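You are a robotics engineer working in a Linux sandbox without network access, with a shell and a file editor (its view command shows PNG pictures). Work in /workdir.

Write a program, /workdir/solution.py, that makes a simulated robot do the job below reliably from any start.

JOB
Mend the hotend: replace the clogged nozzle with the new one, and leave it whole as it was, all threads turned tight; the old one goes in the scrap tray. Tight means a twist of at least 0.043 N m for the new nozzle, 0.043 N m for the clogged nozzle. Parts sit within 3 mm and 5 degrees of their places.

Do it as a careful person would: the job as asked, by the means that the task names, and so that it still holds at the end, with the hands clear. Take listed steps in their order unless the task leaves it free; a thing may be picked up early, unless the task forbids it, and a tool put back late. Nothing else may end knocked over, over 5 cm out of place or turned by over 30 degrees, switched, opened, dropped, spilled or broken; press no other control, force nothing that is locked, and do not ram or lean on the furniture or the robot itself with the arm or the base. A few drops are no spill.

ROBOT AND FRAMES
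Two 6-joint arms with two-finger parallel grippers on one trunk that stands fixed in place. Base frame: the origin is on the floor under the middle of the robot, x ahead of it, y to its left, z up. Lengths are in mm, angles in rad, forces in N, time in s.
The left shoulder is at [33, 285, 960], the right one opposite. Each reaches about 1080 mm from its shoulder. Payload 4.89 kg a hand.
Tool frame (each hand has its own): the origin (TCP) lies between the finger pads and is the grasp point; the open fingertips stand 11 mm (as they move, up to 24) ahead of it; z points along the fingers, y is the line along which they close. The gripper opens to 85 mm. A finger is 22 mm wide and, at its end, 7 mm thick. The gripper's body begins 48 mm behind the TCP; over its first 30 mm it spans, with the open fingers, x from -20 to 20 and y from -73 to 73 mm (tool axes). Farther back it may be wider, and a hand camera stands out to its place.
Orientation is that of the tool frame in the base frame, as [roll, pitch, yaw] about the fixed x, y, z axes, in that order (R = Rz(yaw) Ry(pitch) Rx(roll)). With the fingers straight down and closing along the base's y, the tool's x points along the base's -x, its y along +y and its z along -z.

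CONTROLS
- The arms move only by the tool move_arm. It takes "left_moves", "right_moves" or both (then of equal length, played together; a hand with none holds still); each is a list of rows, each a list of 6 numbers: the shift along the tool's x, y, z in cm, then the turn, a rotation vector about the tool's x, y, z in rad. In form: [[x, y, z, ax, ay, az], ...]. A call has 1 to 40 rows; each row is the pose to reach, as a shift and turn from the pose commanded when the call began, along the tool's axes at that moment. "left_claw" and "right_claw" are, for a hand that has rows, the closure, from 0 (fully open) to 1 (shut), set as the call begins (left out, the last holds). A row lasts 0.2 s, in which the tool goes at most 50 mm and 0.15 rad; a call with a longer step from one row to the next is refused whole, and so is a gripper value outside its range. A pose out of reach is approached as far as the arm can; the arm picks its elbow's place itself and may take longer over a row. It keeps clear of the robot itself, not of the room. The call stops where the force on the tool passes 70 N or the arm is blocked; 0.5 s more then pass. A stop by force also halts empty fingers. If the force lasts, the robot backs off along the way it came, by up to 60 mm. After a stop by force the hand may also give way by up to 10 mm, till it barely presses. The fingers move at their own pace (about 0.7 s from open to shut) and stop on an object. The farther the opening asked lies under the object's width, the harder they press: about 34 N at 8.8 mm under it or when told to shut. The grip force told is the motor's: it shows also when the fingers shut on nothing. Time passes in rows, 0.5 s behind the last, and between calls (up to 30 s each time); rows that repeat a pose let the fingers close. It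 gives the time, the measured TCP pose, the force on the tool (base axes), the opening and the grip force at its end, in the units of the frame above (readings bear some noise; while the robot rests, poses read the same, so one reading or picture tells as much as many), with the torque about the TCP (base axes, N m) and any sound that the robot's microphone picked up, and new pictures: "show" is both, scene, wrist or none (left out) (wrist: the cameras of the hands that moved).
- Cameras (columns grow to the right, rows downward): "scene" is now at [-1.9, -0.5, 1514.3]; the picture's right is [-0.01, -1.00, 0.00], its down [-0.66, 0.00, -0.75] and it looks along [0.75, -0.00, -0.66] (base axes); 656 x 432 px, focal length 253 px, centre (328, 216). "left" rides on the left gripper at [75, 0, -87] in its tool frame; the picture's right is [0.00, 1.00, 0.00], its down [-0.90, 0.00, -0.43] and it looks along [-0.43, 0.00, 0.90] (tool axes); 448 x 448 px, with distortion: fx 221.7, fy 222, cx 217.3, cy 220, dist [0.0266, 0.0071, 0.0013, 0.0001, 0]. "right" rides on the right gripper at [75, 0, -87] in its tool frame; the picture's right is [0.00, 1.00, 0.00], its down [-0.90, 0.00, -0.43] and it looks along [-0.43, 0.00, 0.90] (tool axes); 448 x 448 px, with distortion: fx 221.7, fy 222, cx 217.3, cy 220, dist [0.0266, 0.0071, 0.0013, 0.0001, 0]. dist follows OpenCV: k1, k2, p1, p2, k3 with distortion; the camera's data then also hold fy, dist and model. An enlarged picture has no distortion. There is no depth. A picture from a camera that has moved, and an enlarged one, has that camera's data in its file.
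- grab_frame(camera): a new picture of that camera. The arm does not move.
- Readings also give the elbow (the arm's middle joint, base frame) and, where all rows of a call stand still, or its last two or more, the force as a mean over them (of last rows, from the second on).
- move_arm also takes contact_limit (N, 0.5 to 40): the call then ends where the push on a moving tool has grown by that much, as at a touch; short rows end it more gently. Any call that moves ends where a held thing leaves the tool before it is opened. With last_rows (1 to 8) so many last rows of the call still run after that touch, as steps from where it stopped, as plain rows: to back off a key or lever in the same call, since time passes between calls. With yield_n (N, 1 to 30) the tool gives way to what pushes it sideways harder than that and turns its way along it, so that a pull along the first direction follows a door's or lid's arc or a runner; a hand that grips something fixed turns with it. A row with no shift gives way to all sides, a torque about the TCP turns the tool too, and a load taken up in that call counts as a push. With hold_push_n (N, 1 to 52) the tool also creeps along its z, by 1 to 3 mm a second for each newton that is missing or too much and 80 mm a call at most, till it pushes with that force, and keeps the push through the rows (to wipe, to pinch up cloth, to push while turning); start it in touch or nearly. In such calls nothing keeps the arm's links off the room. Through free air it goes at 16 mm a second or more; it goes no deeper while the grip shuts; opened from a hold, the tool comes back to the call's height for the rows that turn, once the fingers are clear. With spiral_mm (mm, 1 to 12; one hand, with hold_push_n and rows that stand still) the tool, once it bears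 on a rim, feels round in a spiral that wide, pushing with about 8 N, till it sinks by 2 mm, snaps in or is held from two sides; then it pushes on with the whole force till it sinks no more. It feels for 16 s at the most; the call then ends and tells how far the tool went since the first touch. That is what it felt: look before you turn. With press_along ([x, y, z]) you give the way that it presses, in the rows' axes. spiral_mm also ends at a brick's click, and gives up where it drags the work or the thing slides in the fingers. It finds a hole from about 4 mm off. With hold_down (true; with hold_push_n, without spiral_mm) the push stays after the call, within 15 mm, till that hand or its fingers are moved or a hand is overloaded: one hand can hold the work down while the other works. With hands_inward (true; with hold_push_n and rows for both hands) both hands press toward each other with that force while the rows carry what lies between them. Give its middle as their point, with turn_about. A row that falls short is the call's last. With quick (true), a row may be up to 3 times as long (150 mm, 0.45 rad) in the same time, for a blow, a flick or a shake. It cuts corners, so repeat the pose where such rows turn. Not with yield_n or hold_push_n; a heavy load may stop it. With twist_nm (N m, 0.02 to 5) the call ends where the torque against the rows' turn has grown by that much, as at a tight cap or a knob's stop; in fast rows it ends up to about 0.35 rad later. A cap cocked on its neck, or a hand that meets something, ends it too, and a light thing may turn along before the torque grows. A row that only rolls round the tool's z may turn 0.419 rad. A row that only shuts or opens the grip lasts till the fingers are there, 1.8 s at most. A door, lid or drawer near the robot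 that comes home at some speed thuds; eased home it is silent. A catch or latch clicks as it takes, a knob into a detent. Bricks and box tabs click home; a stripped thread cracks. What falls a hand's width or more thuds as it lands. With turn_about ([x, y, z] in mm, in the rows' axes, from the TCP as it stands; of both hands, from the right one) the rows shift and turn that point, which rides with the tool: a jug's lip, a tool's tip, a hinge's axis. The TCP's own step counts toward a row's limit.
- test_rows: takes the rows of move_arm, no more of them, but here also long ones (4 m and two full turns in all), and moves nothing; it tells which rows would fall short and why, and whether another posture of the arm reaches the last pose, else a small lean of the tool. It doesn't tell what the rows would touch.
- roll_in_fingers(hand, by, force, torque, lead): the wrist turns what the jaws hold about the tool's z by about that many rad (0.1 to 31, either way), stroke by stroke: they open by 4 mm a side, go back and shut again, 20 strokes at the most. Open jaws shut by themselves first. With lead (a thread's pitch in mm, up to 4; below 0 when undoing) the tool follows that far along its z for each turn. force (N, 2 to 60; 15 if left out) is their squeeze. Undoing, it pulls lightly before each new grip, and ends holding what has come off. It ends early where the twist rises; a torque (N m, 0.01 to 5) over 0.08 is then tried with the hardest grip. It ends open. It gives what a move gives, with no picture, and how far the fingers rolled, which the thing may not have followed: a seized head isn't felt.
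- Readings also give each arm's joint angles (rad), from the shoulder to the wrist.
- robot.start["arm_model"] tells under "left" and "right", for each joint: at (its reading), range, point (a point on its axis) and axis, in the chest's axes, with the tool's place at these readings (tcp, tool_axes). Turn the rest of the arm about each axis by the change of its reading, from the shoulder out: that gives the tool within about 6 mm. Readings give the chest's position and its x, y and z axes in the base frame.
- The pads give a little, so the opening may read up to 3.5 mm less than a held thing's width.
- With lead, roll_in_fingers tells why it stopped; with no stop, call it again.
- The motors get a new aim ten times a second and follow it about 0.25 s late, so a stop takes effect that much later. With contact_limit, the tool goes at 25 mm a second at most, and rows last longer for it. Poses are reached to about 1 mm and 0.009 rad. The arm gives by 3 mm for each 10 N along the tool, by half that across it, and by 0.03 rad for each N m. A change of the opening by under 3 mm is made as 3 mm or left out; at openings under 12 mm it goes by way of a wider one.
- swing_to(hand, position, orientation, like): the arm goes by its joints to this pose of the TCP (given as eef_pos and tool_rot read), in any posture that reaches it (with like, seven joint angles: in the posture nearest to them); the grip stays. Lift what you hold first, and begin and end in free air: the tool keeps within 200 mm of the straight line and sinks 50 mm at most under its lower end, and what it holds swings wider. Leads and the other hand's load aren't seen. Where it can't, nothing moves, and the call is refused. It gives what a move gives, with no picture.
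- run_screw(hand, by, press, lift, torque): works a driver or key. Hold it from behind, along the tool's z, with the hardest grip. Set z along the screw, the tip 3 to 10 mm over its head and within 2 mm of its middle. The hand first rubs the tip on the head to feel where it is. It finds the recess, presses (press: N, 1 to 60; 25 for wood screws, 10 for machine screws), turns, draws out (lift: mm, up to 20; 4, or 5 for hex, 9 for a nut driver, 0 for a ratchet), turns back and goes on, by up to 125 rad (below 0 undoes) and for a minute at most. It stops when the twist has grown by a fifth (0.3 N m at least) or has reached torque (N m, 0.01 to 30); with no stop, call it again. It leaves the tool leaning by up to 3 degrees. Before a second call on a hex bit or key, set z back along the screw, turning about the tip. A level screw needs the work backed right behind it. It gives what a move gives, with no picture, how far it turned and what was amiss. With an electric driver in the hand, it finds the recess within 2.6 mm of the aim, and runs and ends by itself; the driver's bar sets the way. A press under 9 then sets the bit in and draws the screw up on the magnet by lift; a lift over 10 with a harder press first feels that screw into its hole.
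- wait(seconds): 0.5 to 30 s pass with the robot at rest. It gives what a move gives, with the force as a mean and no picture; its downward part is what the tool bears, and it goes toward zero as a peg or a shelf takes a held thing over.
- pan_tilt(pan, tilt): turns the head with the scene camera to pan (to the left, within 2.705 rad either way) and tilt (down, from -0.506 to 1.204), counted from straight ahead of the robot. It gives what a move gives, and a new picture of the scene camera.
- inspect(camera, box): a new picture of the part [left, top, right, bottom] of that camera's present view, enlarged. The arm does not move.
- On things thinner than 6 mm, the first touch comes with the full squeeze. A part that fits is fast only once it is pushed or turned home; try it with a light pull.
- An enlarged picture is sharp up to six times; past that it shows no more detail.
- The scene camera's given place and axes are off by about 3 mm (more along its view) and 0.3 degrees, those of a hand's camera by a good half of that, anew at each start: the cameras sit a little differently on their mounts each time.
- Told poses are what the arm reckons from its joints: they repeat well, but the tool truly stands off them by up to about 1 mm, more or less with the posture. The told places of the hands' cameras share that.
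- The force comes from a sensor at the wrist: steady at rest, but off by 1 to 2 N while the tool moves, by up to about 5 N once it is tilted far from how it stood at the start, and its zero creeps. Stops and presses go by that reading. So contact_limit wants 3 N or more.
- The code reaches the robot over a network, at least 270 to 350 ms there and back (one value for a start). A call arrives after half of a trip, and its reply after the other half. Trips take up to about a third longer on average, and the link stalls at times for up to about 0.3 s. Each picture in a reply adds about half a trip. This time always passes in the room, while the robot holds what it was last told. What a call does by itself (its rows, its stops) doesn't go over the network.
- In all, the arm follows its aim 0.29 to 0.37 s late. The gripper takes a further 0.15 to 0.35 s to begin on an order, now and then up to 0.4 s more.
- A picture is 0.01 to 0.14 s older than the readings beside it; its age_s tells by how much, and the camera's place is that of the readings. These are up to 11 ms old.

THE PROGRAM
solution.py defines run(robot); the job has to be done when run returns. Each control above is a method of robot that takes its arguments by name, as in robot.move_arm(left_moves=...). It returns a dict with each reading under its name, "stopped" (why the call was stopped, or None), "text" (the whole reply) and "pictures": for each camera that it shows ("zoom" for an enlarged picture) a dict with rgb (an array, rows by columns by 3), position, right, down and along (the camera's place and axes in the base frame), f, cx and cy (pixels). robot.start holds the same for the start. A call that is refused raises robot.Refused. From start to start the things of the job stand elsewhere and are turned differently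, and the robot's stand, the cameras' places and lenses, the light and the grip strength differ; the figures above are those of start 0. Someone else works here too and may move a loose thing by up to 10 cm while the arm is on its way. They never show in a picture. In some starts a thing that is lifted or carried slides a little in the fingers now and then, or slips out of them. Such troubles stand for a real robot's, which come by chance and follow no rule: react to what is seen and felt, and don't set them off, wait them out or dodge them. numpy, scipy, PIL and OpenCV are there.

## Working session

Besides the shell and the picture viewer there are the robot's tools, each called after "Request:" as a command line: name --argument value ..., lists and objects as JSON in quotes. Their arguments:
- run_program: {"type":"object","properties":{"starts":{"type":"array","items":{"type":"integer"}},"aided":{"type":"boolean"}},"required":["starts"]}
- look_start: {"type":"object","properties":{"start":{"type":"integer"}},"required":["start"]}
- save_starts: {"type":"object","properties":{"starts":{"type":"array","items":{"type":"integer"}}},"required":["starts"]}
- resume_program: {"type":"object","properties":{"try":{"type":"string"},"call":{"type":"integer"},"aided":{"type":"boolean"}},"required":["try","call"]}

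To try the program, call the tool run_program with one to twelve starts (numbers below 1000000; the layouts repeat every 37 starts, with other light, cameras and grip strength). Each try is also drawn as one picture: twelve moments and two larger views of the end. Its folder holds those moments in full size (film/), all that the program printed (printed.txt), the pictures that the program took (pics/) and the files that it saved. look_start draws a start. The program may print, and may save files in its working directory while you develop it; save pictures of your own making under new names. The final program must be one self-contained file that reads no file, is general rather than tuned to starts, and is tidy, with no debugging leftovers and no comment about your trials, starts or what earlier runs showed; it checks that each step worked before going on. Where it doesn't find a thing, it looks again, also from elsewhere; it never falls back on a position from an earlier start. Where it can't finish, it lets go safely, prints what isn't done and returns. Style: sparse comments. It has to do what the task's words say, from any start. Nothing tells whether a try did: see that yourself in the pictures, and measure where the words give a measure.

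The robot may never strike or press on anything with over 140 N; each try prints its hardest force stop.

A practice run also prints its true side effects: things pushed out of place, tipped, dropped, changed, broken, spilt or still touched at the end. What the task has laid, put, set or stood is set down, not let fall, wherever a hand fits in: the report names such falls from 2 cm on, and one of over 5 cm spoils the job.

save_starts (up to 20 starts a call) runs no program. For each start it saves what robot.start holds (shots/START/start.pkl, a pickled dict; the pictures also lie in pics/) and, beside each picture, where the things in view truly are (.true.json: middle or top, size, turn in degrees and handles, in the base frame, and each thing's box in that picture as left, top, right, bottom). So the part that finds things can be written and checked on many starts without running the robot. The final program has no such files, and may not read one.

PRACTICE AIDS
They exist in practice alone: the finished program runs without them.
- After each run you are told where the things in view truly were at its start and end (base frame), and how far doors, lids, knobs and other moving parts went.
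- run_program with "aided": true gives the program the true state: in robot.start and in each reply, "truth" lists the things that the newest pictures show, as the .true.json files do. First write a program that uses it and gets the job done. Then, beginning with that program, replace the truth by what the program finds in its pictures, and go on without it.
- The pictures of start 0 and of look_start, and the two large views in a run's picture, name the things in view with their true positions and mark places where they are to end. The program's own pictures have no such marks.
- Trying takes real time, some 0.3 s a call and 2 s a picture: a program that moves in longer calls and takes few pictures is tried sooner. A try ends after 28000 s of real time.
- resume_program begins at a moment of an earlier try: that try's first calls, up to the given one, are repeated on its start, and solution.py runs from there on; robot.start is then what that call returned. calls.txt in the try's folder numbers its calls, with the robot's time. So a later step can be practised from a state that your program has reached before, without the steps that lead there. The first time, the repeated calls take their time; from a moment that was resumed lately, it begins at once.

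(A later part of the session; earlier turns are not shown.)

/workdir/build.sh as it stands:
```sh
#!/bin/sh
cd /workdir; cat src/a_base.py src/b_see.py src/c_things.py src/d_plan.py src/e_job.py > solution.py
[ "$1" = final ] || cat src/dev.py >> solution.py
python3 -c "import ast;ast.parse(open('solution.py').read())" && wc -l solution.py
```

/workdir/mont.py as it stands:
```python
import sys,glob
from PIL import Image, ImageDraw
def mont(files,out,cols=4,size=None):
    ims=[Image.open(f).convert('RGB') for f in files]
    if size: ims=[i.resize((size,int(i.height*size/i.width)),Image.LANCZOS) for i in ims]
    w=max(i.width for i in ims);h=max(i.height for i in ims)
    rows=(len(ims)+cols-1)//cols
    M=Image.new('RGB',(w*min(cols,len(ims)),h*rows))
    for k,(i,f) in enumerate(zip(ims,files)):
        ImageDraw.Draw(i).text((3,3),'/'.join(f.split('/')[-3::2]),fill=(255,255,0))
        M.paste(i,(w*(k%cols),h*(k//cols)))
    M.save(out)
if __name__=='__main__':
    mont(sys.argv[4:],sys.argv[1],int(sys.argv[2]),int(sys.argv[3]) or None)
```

```bash
cd /workdir; d=runs/031_start297/pics; python3 mont.py /tmp/m297.png 3 520 $d/011_zoom.png $d/077_zoom.png $d/079_zoom.png $d/081_zoom.png $d/085_zoom.png $d/091_zoom.png; cat src/a_base.py | sed -n 1,330p
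```

```text
"""Replace the clogged nozzle of a hotend. Lengths in mm, angles in rad, base frame."""
import itertools
from collections import Counter
from operator import itemgetter
from typing import NamedTuple

import cv2
import numpy as np
from scipy.ndimage import map_coordinates
from scipy.spatial.transform import Rotation

X, Y, UP = np.eye(3)
DEG = np.pi / 180
WIDEST = 85.3
first, second = itemgetter(0), itemgetter(1)


class Trouble(Exception):
    """A step did not work out; it may be tried again after a new look."""


# ---------------------------------------------------------------- geometry

def unit(v):
    return np.asarray(v, float) / np.linalg.norm(v)


def heading(angle):
    return np.array([np.cos(angle), np.sin(angle), 0.0])


def bearing(v):
    return np.arctan2(v[1], v[0])


def turn(axis, angle):
    x, y, z = unit(axis)
    k = np.array([[0, -z, y], [z, 0, -x], [-y, x, 0]])
    return np.eye(3) + np.sin(angle) * k + (1 - np.cos(angle)) * k @ k


def angle_between(a, b):
    return np.arccos(np.clip(((a * b).sum() - 1) / 2, -1, 1))


def pointing(way=0.0, tilt=0.0, roll=0.0):
    """Tool axes: fingers down, tipped by tilt toward the heading way, camera trailing if not rolled."""
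    return turn(UP, way) @ turn(Y, -tilt) @ np.diag([-1.0, 1.0, -1.0]) @ turn(UP, roll)


def box(x, y, z):
    return np.array(list(itertools.product(x, y, z)), float)


def lattice(x, y):
    return box(x, y, [0]).reshape(len(x), len(y), 3)


def prism(half_x, half_y, z, corner=0.0):
    outline = [(sx * (half_x - a), sy * (half_y - b)) for sx in (-1, 1) for sy in (-1, 1)
               for a, b in ((corner, 0), (0, corner))]
    return np.array([(x, y, h) for x, y in outline for h in z], float)


def lathe(*rings, n=20):
    """Corner points of a solid of revolution about z, from (z, radius) pairs."""
    a = np.arange(n) * 2 * np.pi / n
    return np.vstack([np.column_stack([r * np.cos(a), r * np.sin(a), np.full(n, z)]) for z, r in rings])


class Pose:
    def __init__(self, p, R):
        self.p, self.R = np.array(p, float), np.array(R, float)

    def __matmul__(self, other):
        if isinstance(other, Pose):
            return Pose(self.p + self.R @ other.p, self.R @ other.R)
        return np.asarray(other, float) @ self.R.T + self.p

    def __add__(self, shift):
        return Pose(self.p + shift, self.R)

    def __sub__(self, shift):
        return Pose(self.p - shift, self.R)

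    def inverse(self):
        return Pose(-self.R.T @ self.p, self.R.T)

    def apart(self, other):
        return np.linalg.norm(self.p - other.p), angle_between(self.R, other.R)

    def steps(self, goal, length, angle):
        """Even steps from here to the goal, no longer than length and angle."""
        spin = Rotation.from_matrix(self.R.T @ goal.R).as_rotvec()
        n = int(max(np.divide(self.apart(goal), (length, angle)))) + 1
        return [Pose(self.p + (goal.p - self.p) * k / n, self.R @ Rotation.from_rotvec(spin * k / n).as_matrix())
                for k in range(1, n + 1)]


class Boxes:
    """Oriented boxes, made from pairs of a pose and the (low, high) limits along its axes."""

    def __init__(self, *groups):
        poses = [pose for pose, limits in groups for _ in limits]
        limits = np.array([one for _, limits in groups for one in limits], float).reshape(-1, 3, 2)
        self.axes = np.array([pose.R for pose in poses]).reshape(-1, 3, 3)
        self.middle = np.array([pose @ one.mean(1) for pose, one in zip(poses, limits)]).reshape(-1, 3)
        self.half = (limits[..., 1] - limits[..., 0]) / 2

    def __add__(self, other):
        both = Boxes()
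        for name in ('axes', 'middle', 'half'):
            setattr(both, name, np.concatenate([getattr(self, name), getattr(other, name)]))
        return both

    def __getitem__(self, chosen):
        some = Boxes()
        some.axes, some.middle, some.half = self.axes[chosen], self.middle[chosen], self.half[chosen]
        return some

    def tops(self):
        return self.middle[:, 2] + (abs(self.axes[:, 2]) * self.half).sum(1)

    def distances(self, point):
        local = np.einsum('ni,nij->nj', point - self.middle, self.axes)
        return np.linalg.norm(np.maximum(abs(local) - self.half, 0), axis=1)

    def gaps(self, pose, limits):
        """By how much each of these boxes at least clears each of the boxes given in the pose's frame."""
        limits = np.array(limits, float)
        own = np.swapaxes(pose.R.T @ self.axes, 1, 2)
        crossed = np.cross(np.eye(3)[:, None], own[:, None]).reshape(-1, 9, 3)
        ways = np.concatenate([np.broadcast_to(np.eye(3), own.shape), own, crossed], 1)
        ways /= np.linalg.norm(ways, axis=2, keepdims=True) + 1e-7
        apart = abs(ways @ (pose.inverse() @ self.middle)[..., None] - ways @ limits.mean(2).T)
        extent = abs(ways @ np.swapaxes(own, 1, 2)) @ self.half[..., None] + abs(ways) @ np.ptp(limits, axis=2).T / 2
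        return np.where(extent > 1e-3, apart - extent, -np.inf).max(1)

    def hide(self, eye, points):
        """Which of the points are hidden from the eye."""
        hidden = np.zeros(len(points), bool)
        for axes, middle, half in zip(self.axes, self.middle, self.half):
            way = (points - eye) @ axes
            cuts = (np.array([[-half], [half]]) - (eye - middle) @ axes) / np.where(abs(way) < 1e-9, 1e-9, way)
            enter, leave = cuts.min(0).max(1), cuts.max(0).min(1)
            hidden |= (enter < leave) & (enter < 1) & (leave > 0)
        return hidden


# ---------------------------------------------------------------- the robot

def fingertip(opening):
    """How far the fingertips stand ahead of the TCP."""
    return np.interp(opening, [13, 27, 43, 60, 75, WIDEST], [24, 23.5, 22.1, 19.2, 15, 11])


def hand_limits(opening):
    """The hand as boxes in the tool frame; the first four are the fingers' ends."""
    h, t = opening / 2, fingertip(opening)
    bulge = np.interp(opening, [0, WIDEST], [65, 76])
    one_side = [((-11, 11), (h, h + 7), (t - 38, t)),
                ((-9, 9), (h + 7, h + 13), (t - 45, t - 5)),
                ((-15, 15), (h, h + 28), (t - 60, t - 41)),
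                ((-21, 21), (h, (h + 28 + bulge) / 2), (-50, t - 51)),
                ((-22, 22), (0, bulge), (-95, -47))]
    sides = [(x, y if s > 0 else (-y[1], -y[0]), z) for x, y, z in one_side for s in (1, -1)]
    return sides + [((-41, 41), (-45, 45), (-200, -76)), ((38, 105), (-18, 18), (-128, -77)),
                    ((-55, 55), (-55, 55), (-290, -200))]


class Linkage:
    """Closed-form kinematics of one arm, elbow up."""

    def __init__(self, start, side):
        model = start['arm_model'][side]
        point, tcp = np.array(model['point'], float), np.array(model['tcp'], float)
        across, z = unit(model['axis'][1]), np.array(model['tool_axes'], float)[2]
        self.sign = 1.0 if side == 'left' else -1.0
        self.base = point[0] + start['chest position']
        self.upper, self.fore = (np.linalg.norm(np.cross(point[b] - point[a], across)) for a, b in ((1, 3), (3, 4)))
        self.offset = (point[6] - point[0]) @ across
        self.hand = (tcp - point[5]) @ z
        self.wrist = np.linalg.norm(tcp - z * self.hand - point[5])
        self.limits = np.delete(np.array(model['range'], float), 2, axis=0)

    def joints(self, pose, spare=0.12):
        """Joint angles for a tool pose, or None where a joint has less than spare left."""
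        x, z = pose.R[:, 0], pose.R[:, 2]
        w = pose.p - self.hand * z - self.base
        if np.hypot(w[0], w[1]) < 250:
            return None
        head = bearing(w) - np.arcsin(self.offset / np.hypot(w[0], w[1]))
        out, across = heading(head), heading(head + np.pi / 2)
        if abs(z @ across) > 0.95:
            return None
        link = unit(np.cross(z, across))
        end = w - self.wrist * link
        r, h = end @ out, end[2]
        c = (r * r + h * h - self.upper ** 2 - self.fore ** 2) / (2 * self.upper * self.fore)
        if abs(c) > 1:
            return None
        elbow = np.arccos(c)
        lift = np.arctan2(r, h) - np.arctan2(self.fore * np.sin(elbow), self.upper + self.fore * c)
        q = np.array([-self.sign * head, lift, elbow, lift + elbow + np.arctan2(link[2], link @ out),
                      np.pi / 2 + self.sign * np.arcsin(z @ across),
                      np.arctan2(self.sign * np.cross(link, x) @ z, -link @ x)])
        return q if np.all(q > self.limits[:, 0] + spare) and np.all(q < self.limits[:, 1] - spare) else None

    def pose(self, q):
        out, across = heading(-self.sign * q[0]), heading(-self.sign * q[0] + np.pi / 2)
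        upper, fore, link = (out * np.sin(a) + UP * np.cos(a)
                             for a in (q[1], q[1] + q[2], q[1] + q[2] - q[3] + np.pi / 2))
        z = np.cross(across, link) * np.sin(q[4]) - self.sign * across * np.cos(q[4])
        x = turn(z, -self.sign * q[5]) @ -link
        p = self.base + self.upper * upper + self.fore * fore + self.offset * across + self.wrist * link + self.hand * z
        return Pose(p, np.column_stack([x, np.cross(z, x), z]))


class Lens:
    def __init__(self, place, f, centre, size):
        self.place, self.f, self.centre, self.size = place, f, np.array(centre, float), np.array(size)

    @staticmethod
    def data(picture):
        place = Pose(picture['position'], np.column_stack([picture[k] for k in ('right', 'down', 'along')]))
        return place, picture['f'], (picture['cx'], picture['cy']), picture['rgb'].shape[1::-1]

    def project(self, points):
        c = (np.asarray(points, float) - self.place.p) @ self.place.R
        return c[..., :2] / np.maximum(c[..., 2:], 1.0) * self.f + self.centre

    def ground(self, pixels, z):
        """Where the rays of these pixels meet the level z."""
        d = (np.asarray(pixels, float) - self.centre) / self.f
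        rays = d @ self.place.R[:, :2].T + self.place.R[:, 2]
        return self.place.p + rays * (z - self.place.p[2]) / np.minimum(rays[..., 2:], -1e-3)

    def scale(self, point):
        """Pixels to the mm at a point."""
        return self.f / max((point - self.place.p) @ self.place.R[:, 2], 1.0)

    def window(self, point, radius):
        """The box, shaped like the picture, that shows a ball round the point."""
        half = self.size * np.clip(radius * self.scale(point) / self.size.min(), 1 / 12, 1 / 2)
        middle = np.clip(self.project(point), half, self.size - half)
        return [int(round(v)) for v in (*(middle - half), *(middle + half))]


class Hand:
    def __init__(self, robot, side):
        self.robot, self.side = robot, side
        self.linkage = Linkage(robot.start, side)
        self.read(robot.start)
        place, *self.optics = Lens.data(robot.start['pictures'][side])
        self.mount = self.pose.inverse() @ place
        self.mount_error = np.zeros(3)
        self.load = None

    def read(self, reply):
        side = self.side
        self.pose = Pose(reply[side + '_eef_pos'], Rotation.from_euler('xyz', reply[side + '_tool_rot']).as_matrix())
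        self.q = np.delete(reply[side + '_joint angles'], 2)
        self.opening = reply[side + '_opening']
        self.squeeze = reply[side + '_grasp_force']
        self.torque = np.array(reply[side + '_torque'])
        self.stopped, self.text = reply['stopped'] or '', reply['text']

    def follow(self, poses, opening=None, **options):
        """Pass through the poses, one a row. Tells why the arm stopped early, if it did."""
        if opening is not None:
            options[self.side + '_claw'] = float(np.clip(1 - opening / WIDEST, 0, 1))
        for i in range(0, len(poses), 40):
            steps = [self.pose.inverse() @ pose for pose in poses[i:i + 40]]
            options[self.side + '_moves'] = [[*map(float, s.p / 10), *map(float, Rotation.from_matrix(s.R).as_rotvec())]
                                             for s in steps]
            self.read(self.robot.move_arm(**options))
            if self.stopped:
                break
        return self.stopped

    def line(self, goal, step=20.0, **options):
        return self.follow(self.pose.steps(goal, step, 0.1), **options)

    def settle(self, goal):
        for _ in range(2):
            distance, angle = self.pose.apart(goal)
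            if distance < 0.9 and angle < 0.012:
                break
            self.follow(self.pose.steps(goal, 4, 0.03) + [goal], contact_limit=8)

    def touch(self, shift, limit=3.0, step=1.5):
        """Move slowly until something is felt. Tells whether it was."""
        return 'force' in self.line(self.pose + shift, step=step, contact_limit=limit)

    def grip(self, opening):
        self.follow([self.pose] * 3, opening=opening)
        return self.opening

    def holds(self):
        return self.opening > 2.5 and self.squeeze > 1

    def roll(self, **options):
        """Turn what the fingers hold until something ends it. Tells what did."""
        for _ in range(3):
            self.read(self.robot.roll_in_fingers(hand=self.side, **options))
            if self.stopped:
                break
        return self.stopped

    def limits(self, opening=None):
        return hand_limits(opening or self.opening) + ([self.load.limits] if self.load else [])

    def boxes(self):
        """The gripper, without its camera and the wrist."""
        return Boxes((self.pose, hand_limits(self.opening)[:11]))

    def picture(self, point, radius):
        window = Lens(self.pose @ self.mount, *self.optics).window(point, radius)
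        view = View(self.robot.inspect(camera=self.side, box=window)['pictures']['zoom'])
        view.place = view.place + self.pose.R @ self.mount_error
        view.screens = self.boxes()
        return view
```

View /tmp/m297.png

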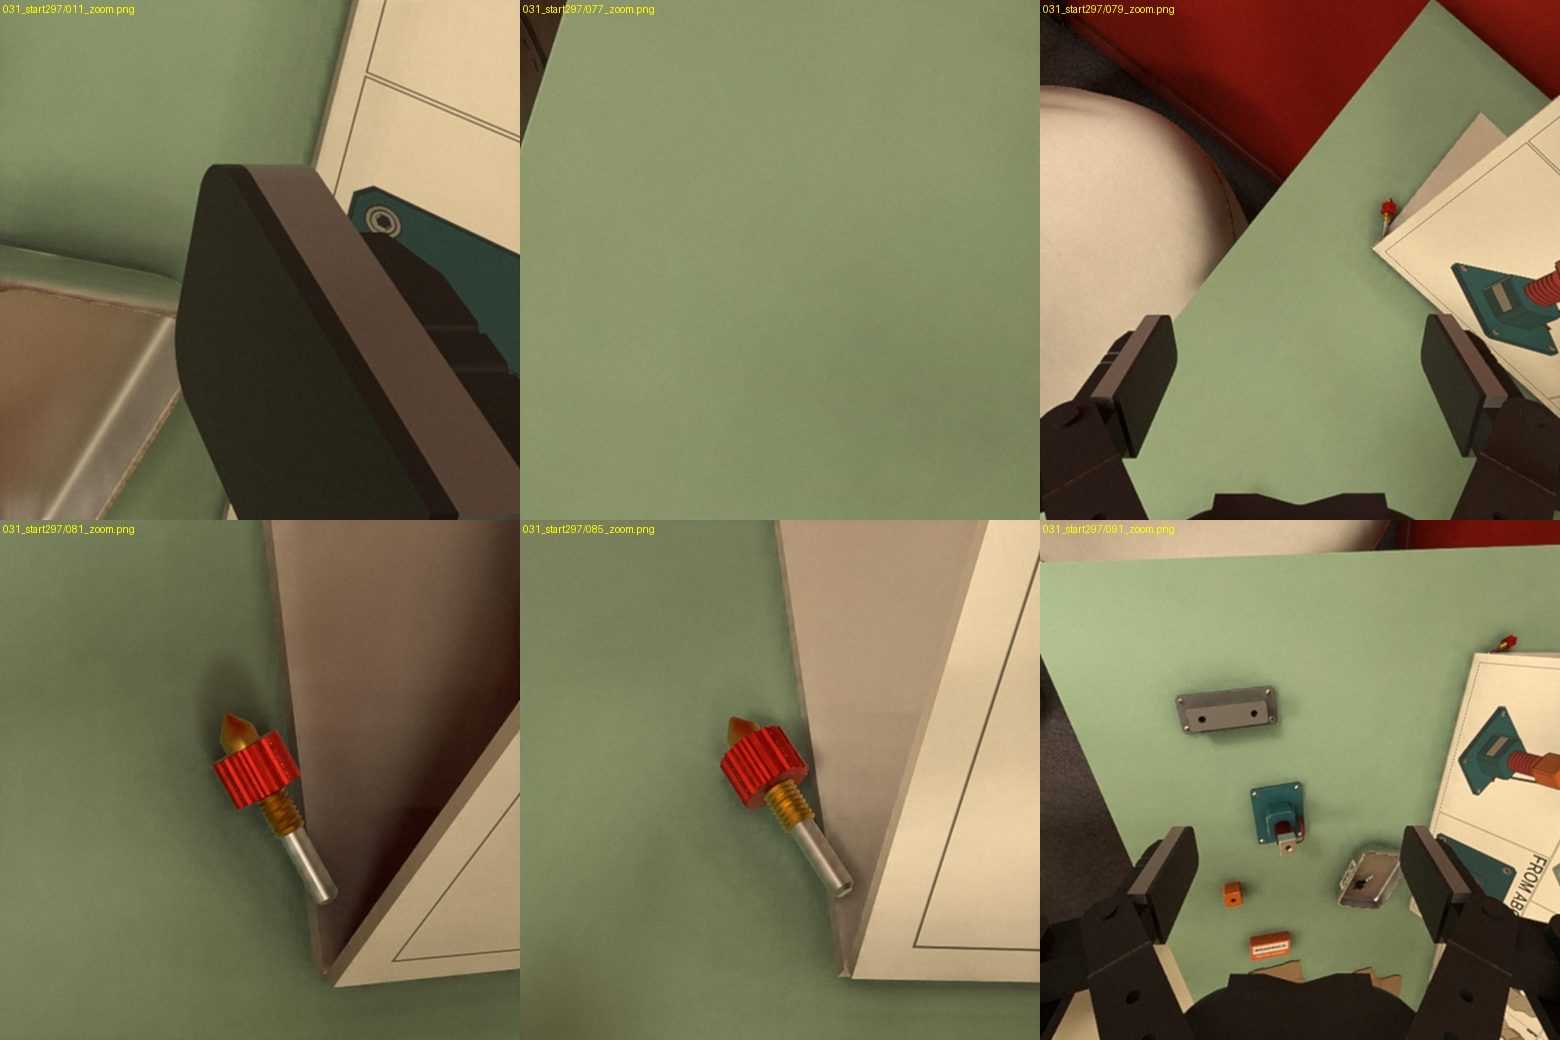

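```bash
cd /workdir; cp solution.py /tmp/final_031.py; cp -r src /tmp/src_031; ./build.sh; cat src/dev.py; cat off.py; cat sm.sh lg.sh
```

```text
1598 solution.py


# ---- dev harness
import os, pickle, sys, time, traceback
np.set_printoptions(precision=1, suppress=True, linewidth=200)
_LOG = open('log.txt', 'w')
def log(*a):
    print(*a, file=_LOG); _LOG.flush()
def _chain(depth=2, n=3):
    who = sys._getframe(depth); chain = []
    while who and len(chain) < n:
        c = who.f_code.co_name
        if c not in ('follow', 'line', 'move', 'run', '_run', 'refine', '<listcomp>', '<genexpr>', 'picture', 'fit_nozzle', '_ff'): chain.append(c)
        if c == 'run': break
        who = who.f_back
    return '<'.join(chain)
class _Spy:
    def __init__(s, robot):
        s._r = robot; s.start = robot.start; s.Refused = robot.Refused; s.n = 0; s.truth = robot.start.get('truth', []); s.cpu = time.process_time()
    def __getattr__(s, name):
        fn = getattr(s._r, name)
        def call(**k):
            s.n += 1
            cpu = time.process_time() - s.cpu
            r = fn(**k)
            s.cpu = time.process_time()
            if r.get('truth'): s.truth = r['truth']
            side = k.get('hand') or ('left' if 'left_moves' in k else 'right' if 'right_moves' in k else None)
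            slow = f'cpu {cpu:.0f}' if cpu > 3 else ''
            if side:
                t = [l[:170] for l in r['text'].split('\n') if not l.startswith(('t:', 'left_', 'right_', 'chest', 'head pan')) and 'joints allow' not in l]
                t = ['TOUCH' if 'changed by as much as was asked' in l else l for l in t]
                log(f"#{s.n} {r['t']:.0f} {side[0].upper()} {_chain()}", np.array(r[side + '_eef_pos']), 'F', np.array(r[side + '_contact_force']), 'tz', r[side + '_torque'][2], 'o', r[side + '_opening'], r[side + '_grasp_force'], t or '', slow)
            else:
                tr = [(t['name'][:6], t['centre']) for t in r.get('truth') or [] if t['name'] in ('new nozzle', 'silicone sock', 'clogged nozzle', 'scrap tray')]
                log(f"#{s.n} {name} {k.get('camera', '')} {_chain()}", tr or '', slow)
            return r
        return call
_view_init = View.__init__
def _vi(self, picture):
    _view_init(self, picture); self.rgb = picture['rgb']; self.n = _SPY[0].n
View.__init__ = _vi
_fit = fit; _SPY = []; _FITS = []
def fit(views, model, place, start, spread, span=4.0):
    x, share = _fit(views, model, place, start, spread, span)
    pose = place(x); who = _chain(2, 2)
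    if share > (0.85 if 'fit_sock' in who else 0.6) or 'candidates' not in who and 'nozzle_near' not in who and 'fit_sock' not in who:
        log('   fit', who, [v.n for v in views], pose.p, 'moved', pose.p - place(np.array(start, float)).p, 'turn', round(pose.apart(place(np.array(start, float)))[1] / DEG, 1), 'share', round(share, 2))
        for v in views:
            if not hasattr(v, 'drawn'): v.drawn = v.rgb.copy()
            for c, _ in model:
                h = cv2.convexHull(v.project(pose @ c).astype(np.float32))
                cv2.polylines(v.drawn, [(h * 16).astype(np.int32)], True, (0, 255, 255) if share > 0.6 else (255, 0, 255), 1, cv2.LINE_AA, 4)
            cv2.imwrite(f'fit_{v.n:03d}.jpg', v.drawn[..., ::-1])
    return x, share
_route = route
def route(hand, obstacles, goal, opening=None):
    rows = _route(hand, obstacles, goal, opening)
    if rows and hand.load:
        P = np.array([r.p for r in rows]); log('   route', hand.load.name, _chain(2, 2), 'back', round(min(hand.pose.p[0], goal.p[0]) - P[:, 0].min()), 'minx', round(P[:, 0].min()), 'top', round(P[:, 2].max()), 'rows', len(rows))
    return rows
_trouble = Trouble.__init__
def _ti(self, *a):
    _trouble(self, *a); log('!! TROUBLE', a, _chain(2, 4))
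    j = _JOB[0]
    if j.bench and len(_JOB) < 4:
        _JOB.append(0)
        pickle.dump(_plain(dict(bench=vars(j.bench), loose=j.loose, hands=[{k: v for k, v in vars(h).items() if k in ('pose', 'q', 'opening', 'mount')} for h in j.hands])), open(f'state_{_SPY[0].n:03d}.pkl', 'wb'))
def _plain(x):
    if isinstance(x, Pose): return ('Pose', x.p, x.R)
    if isinstance(x, Boxes): return ('Boxes', x.axes, x.middle, x.half)
    if isinstance(x, dict): return {k: _plain(v) for k, v in x.items()}
    if isinstance(x, list): return [_plain(v) for v in x]
    return x
_JOB = []; _job_init = Job.__init__
def _ji(self, robot):
    _JOB.append(self); _job_init(self, robot)
Job.__init__ = _ji
Trouble.__init__ = _ti
_run = run
def run(robot):
    _SPY.append(_Spy(robot))
    try: _run(_SPY[0])
    except Exception:
        log(traceback.format_exc()); print(traceback.format_exc()[-300:])
# offline planning harness
import pickle,numpy as np
for f in ('a_base','b_see','c_things','d_plan','e_job'): exec(open(f'/workdir/src/{f}.py').read())
np.set_printoptions(precision=1,suppress=True,linewidth=170)
class Fake:
    class Refused(Exception): pass
    def __init__(s,n): s.start=pickle.load(open(f'/workdir/shots/{n}/start.pkl','rb'))
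def job(n,hot):
    j=Job(Fake(n)); j.bench=Bench(upright([*hot,740,0]))
    for h in j.hands: h.pose=PARKED[h.side]; h.q=h.linkage.joints(h.pose)
    return j
def _un(x):
    if isinstance(x,tuple) and x and x[0]=='Pose': return Pose(x[1],x[2])
    if isinstance(x,tuple) and x and x[0]=='Boxes':
        b=Boxes(); b.axes,b.middle,b.half=x[1:]; return b
    if isinstance(x,dict): return {k:_un(v) for k,v in x.items()}
    if isinstance(x,list): return [_un(v) for v in x]
    return x
def load(f):
    s=_un(pickle.load(open(f,'rb'))); j=job(0,(800,0)); vars(j.bench).update(s['bench']); j.loose=s['loose']
    for h,d in zip(j.hands,s['hands']): vars(h).update(d)
    return j
#!/bin/sh
# sm.sh RUNNO: troubles and notable stops of each start
for d in /workdir/runs/$1_start*; do echo "== $(basename $d) $(tail -1 $d/printed.txt)"; grep -E "TROUBLE|stopped|heard|Error" $d/log.txt | grep -vE "rose to the torque|come off its thread|heard: pop|heard: snap" | sed -e 's/  */ /g' | cut -c1-${W:-260} | head -${N:-12}; done
#!/bin/sh
# lg.sh RUNDIR [grep]: compact log
sed -e "s/\[('.*//" -e 's/  */ /g' -e 's/\[ /[/g' runs/$1/log.txt | grep -v '^#[0-9]* inspect' | cut -c1-${W:-230}
```

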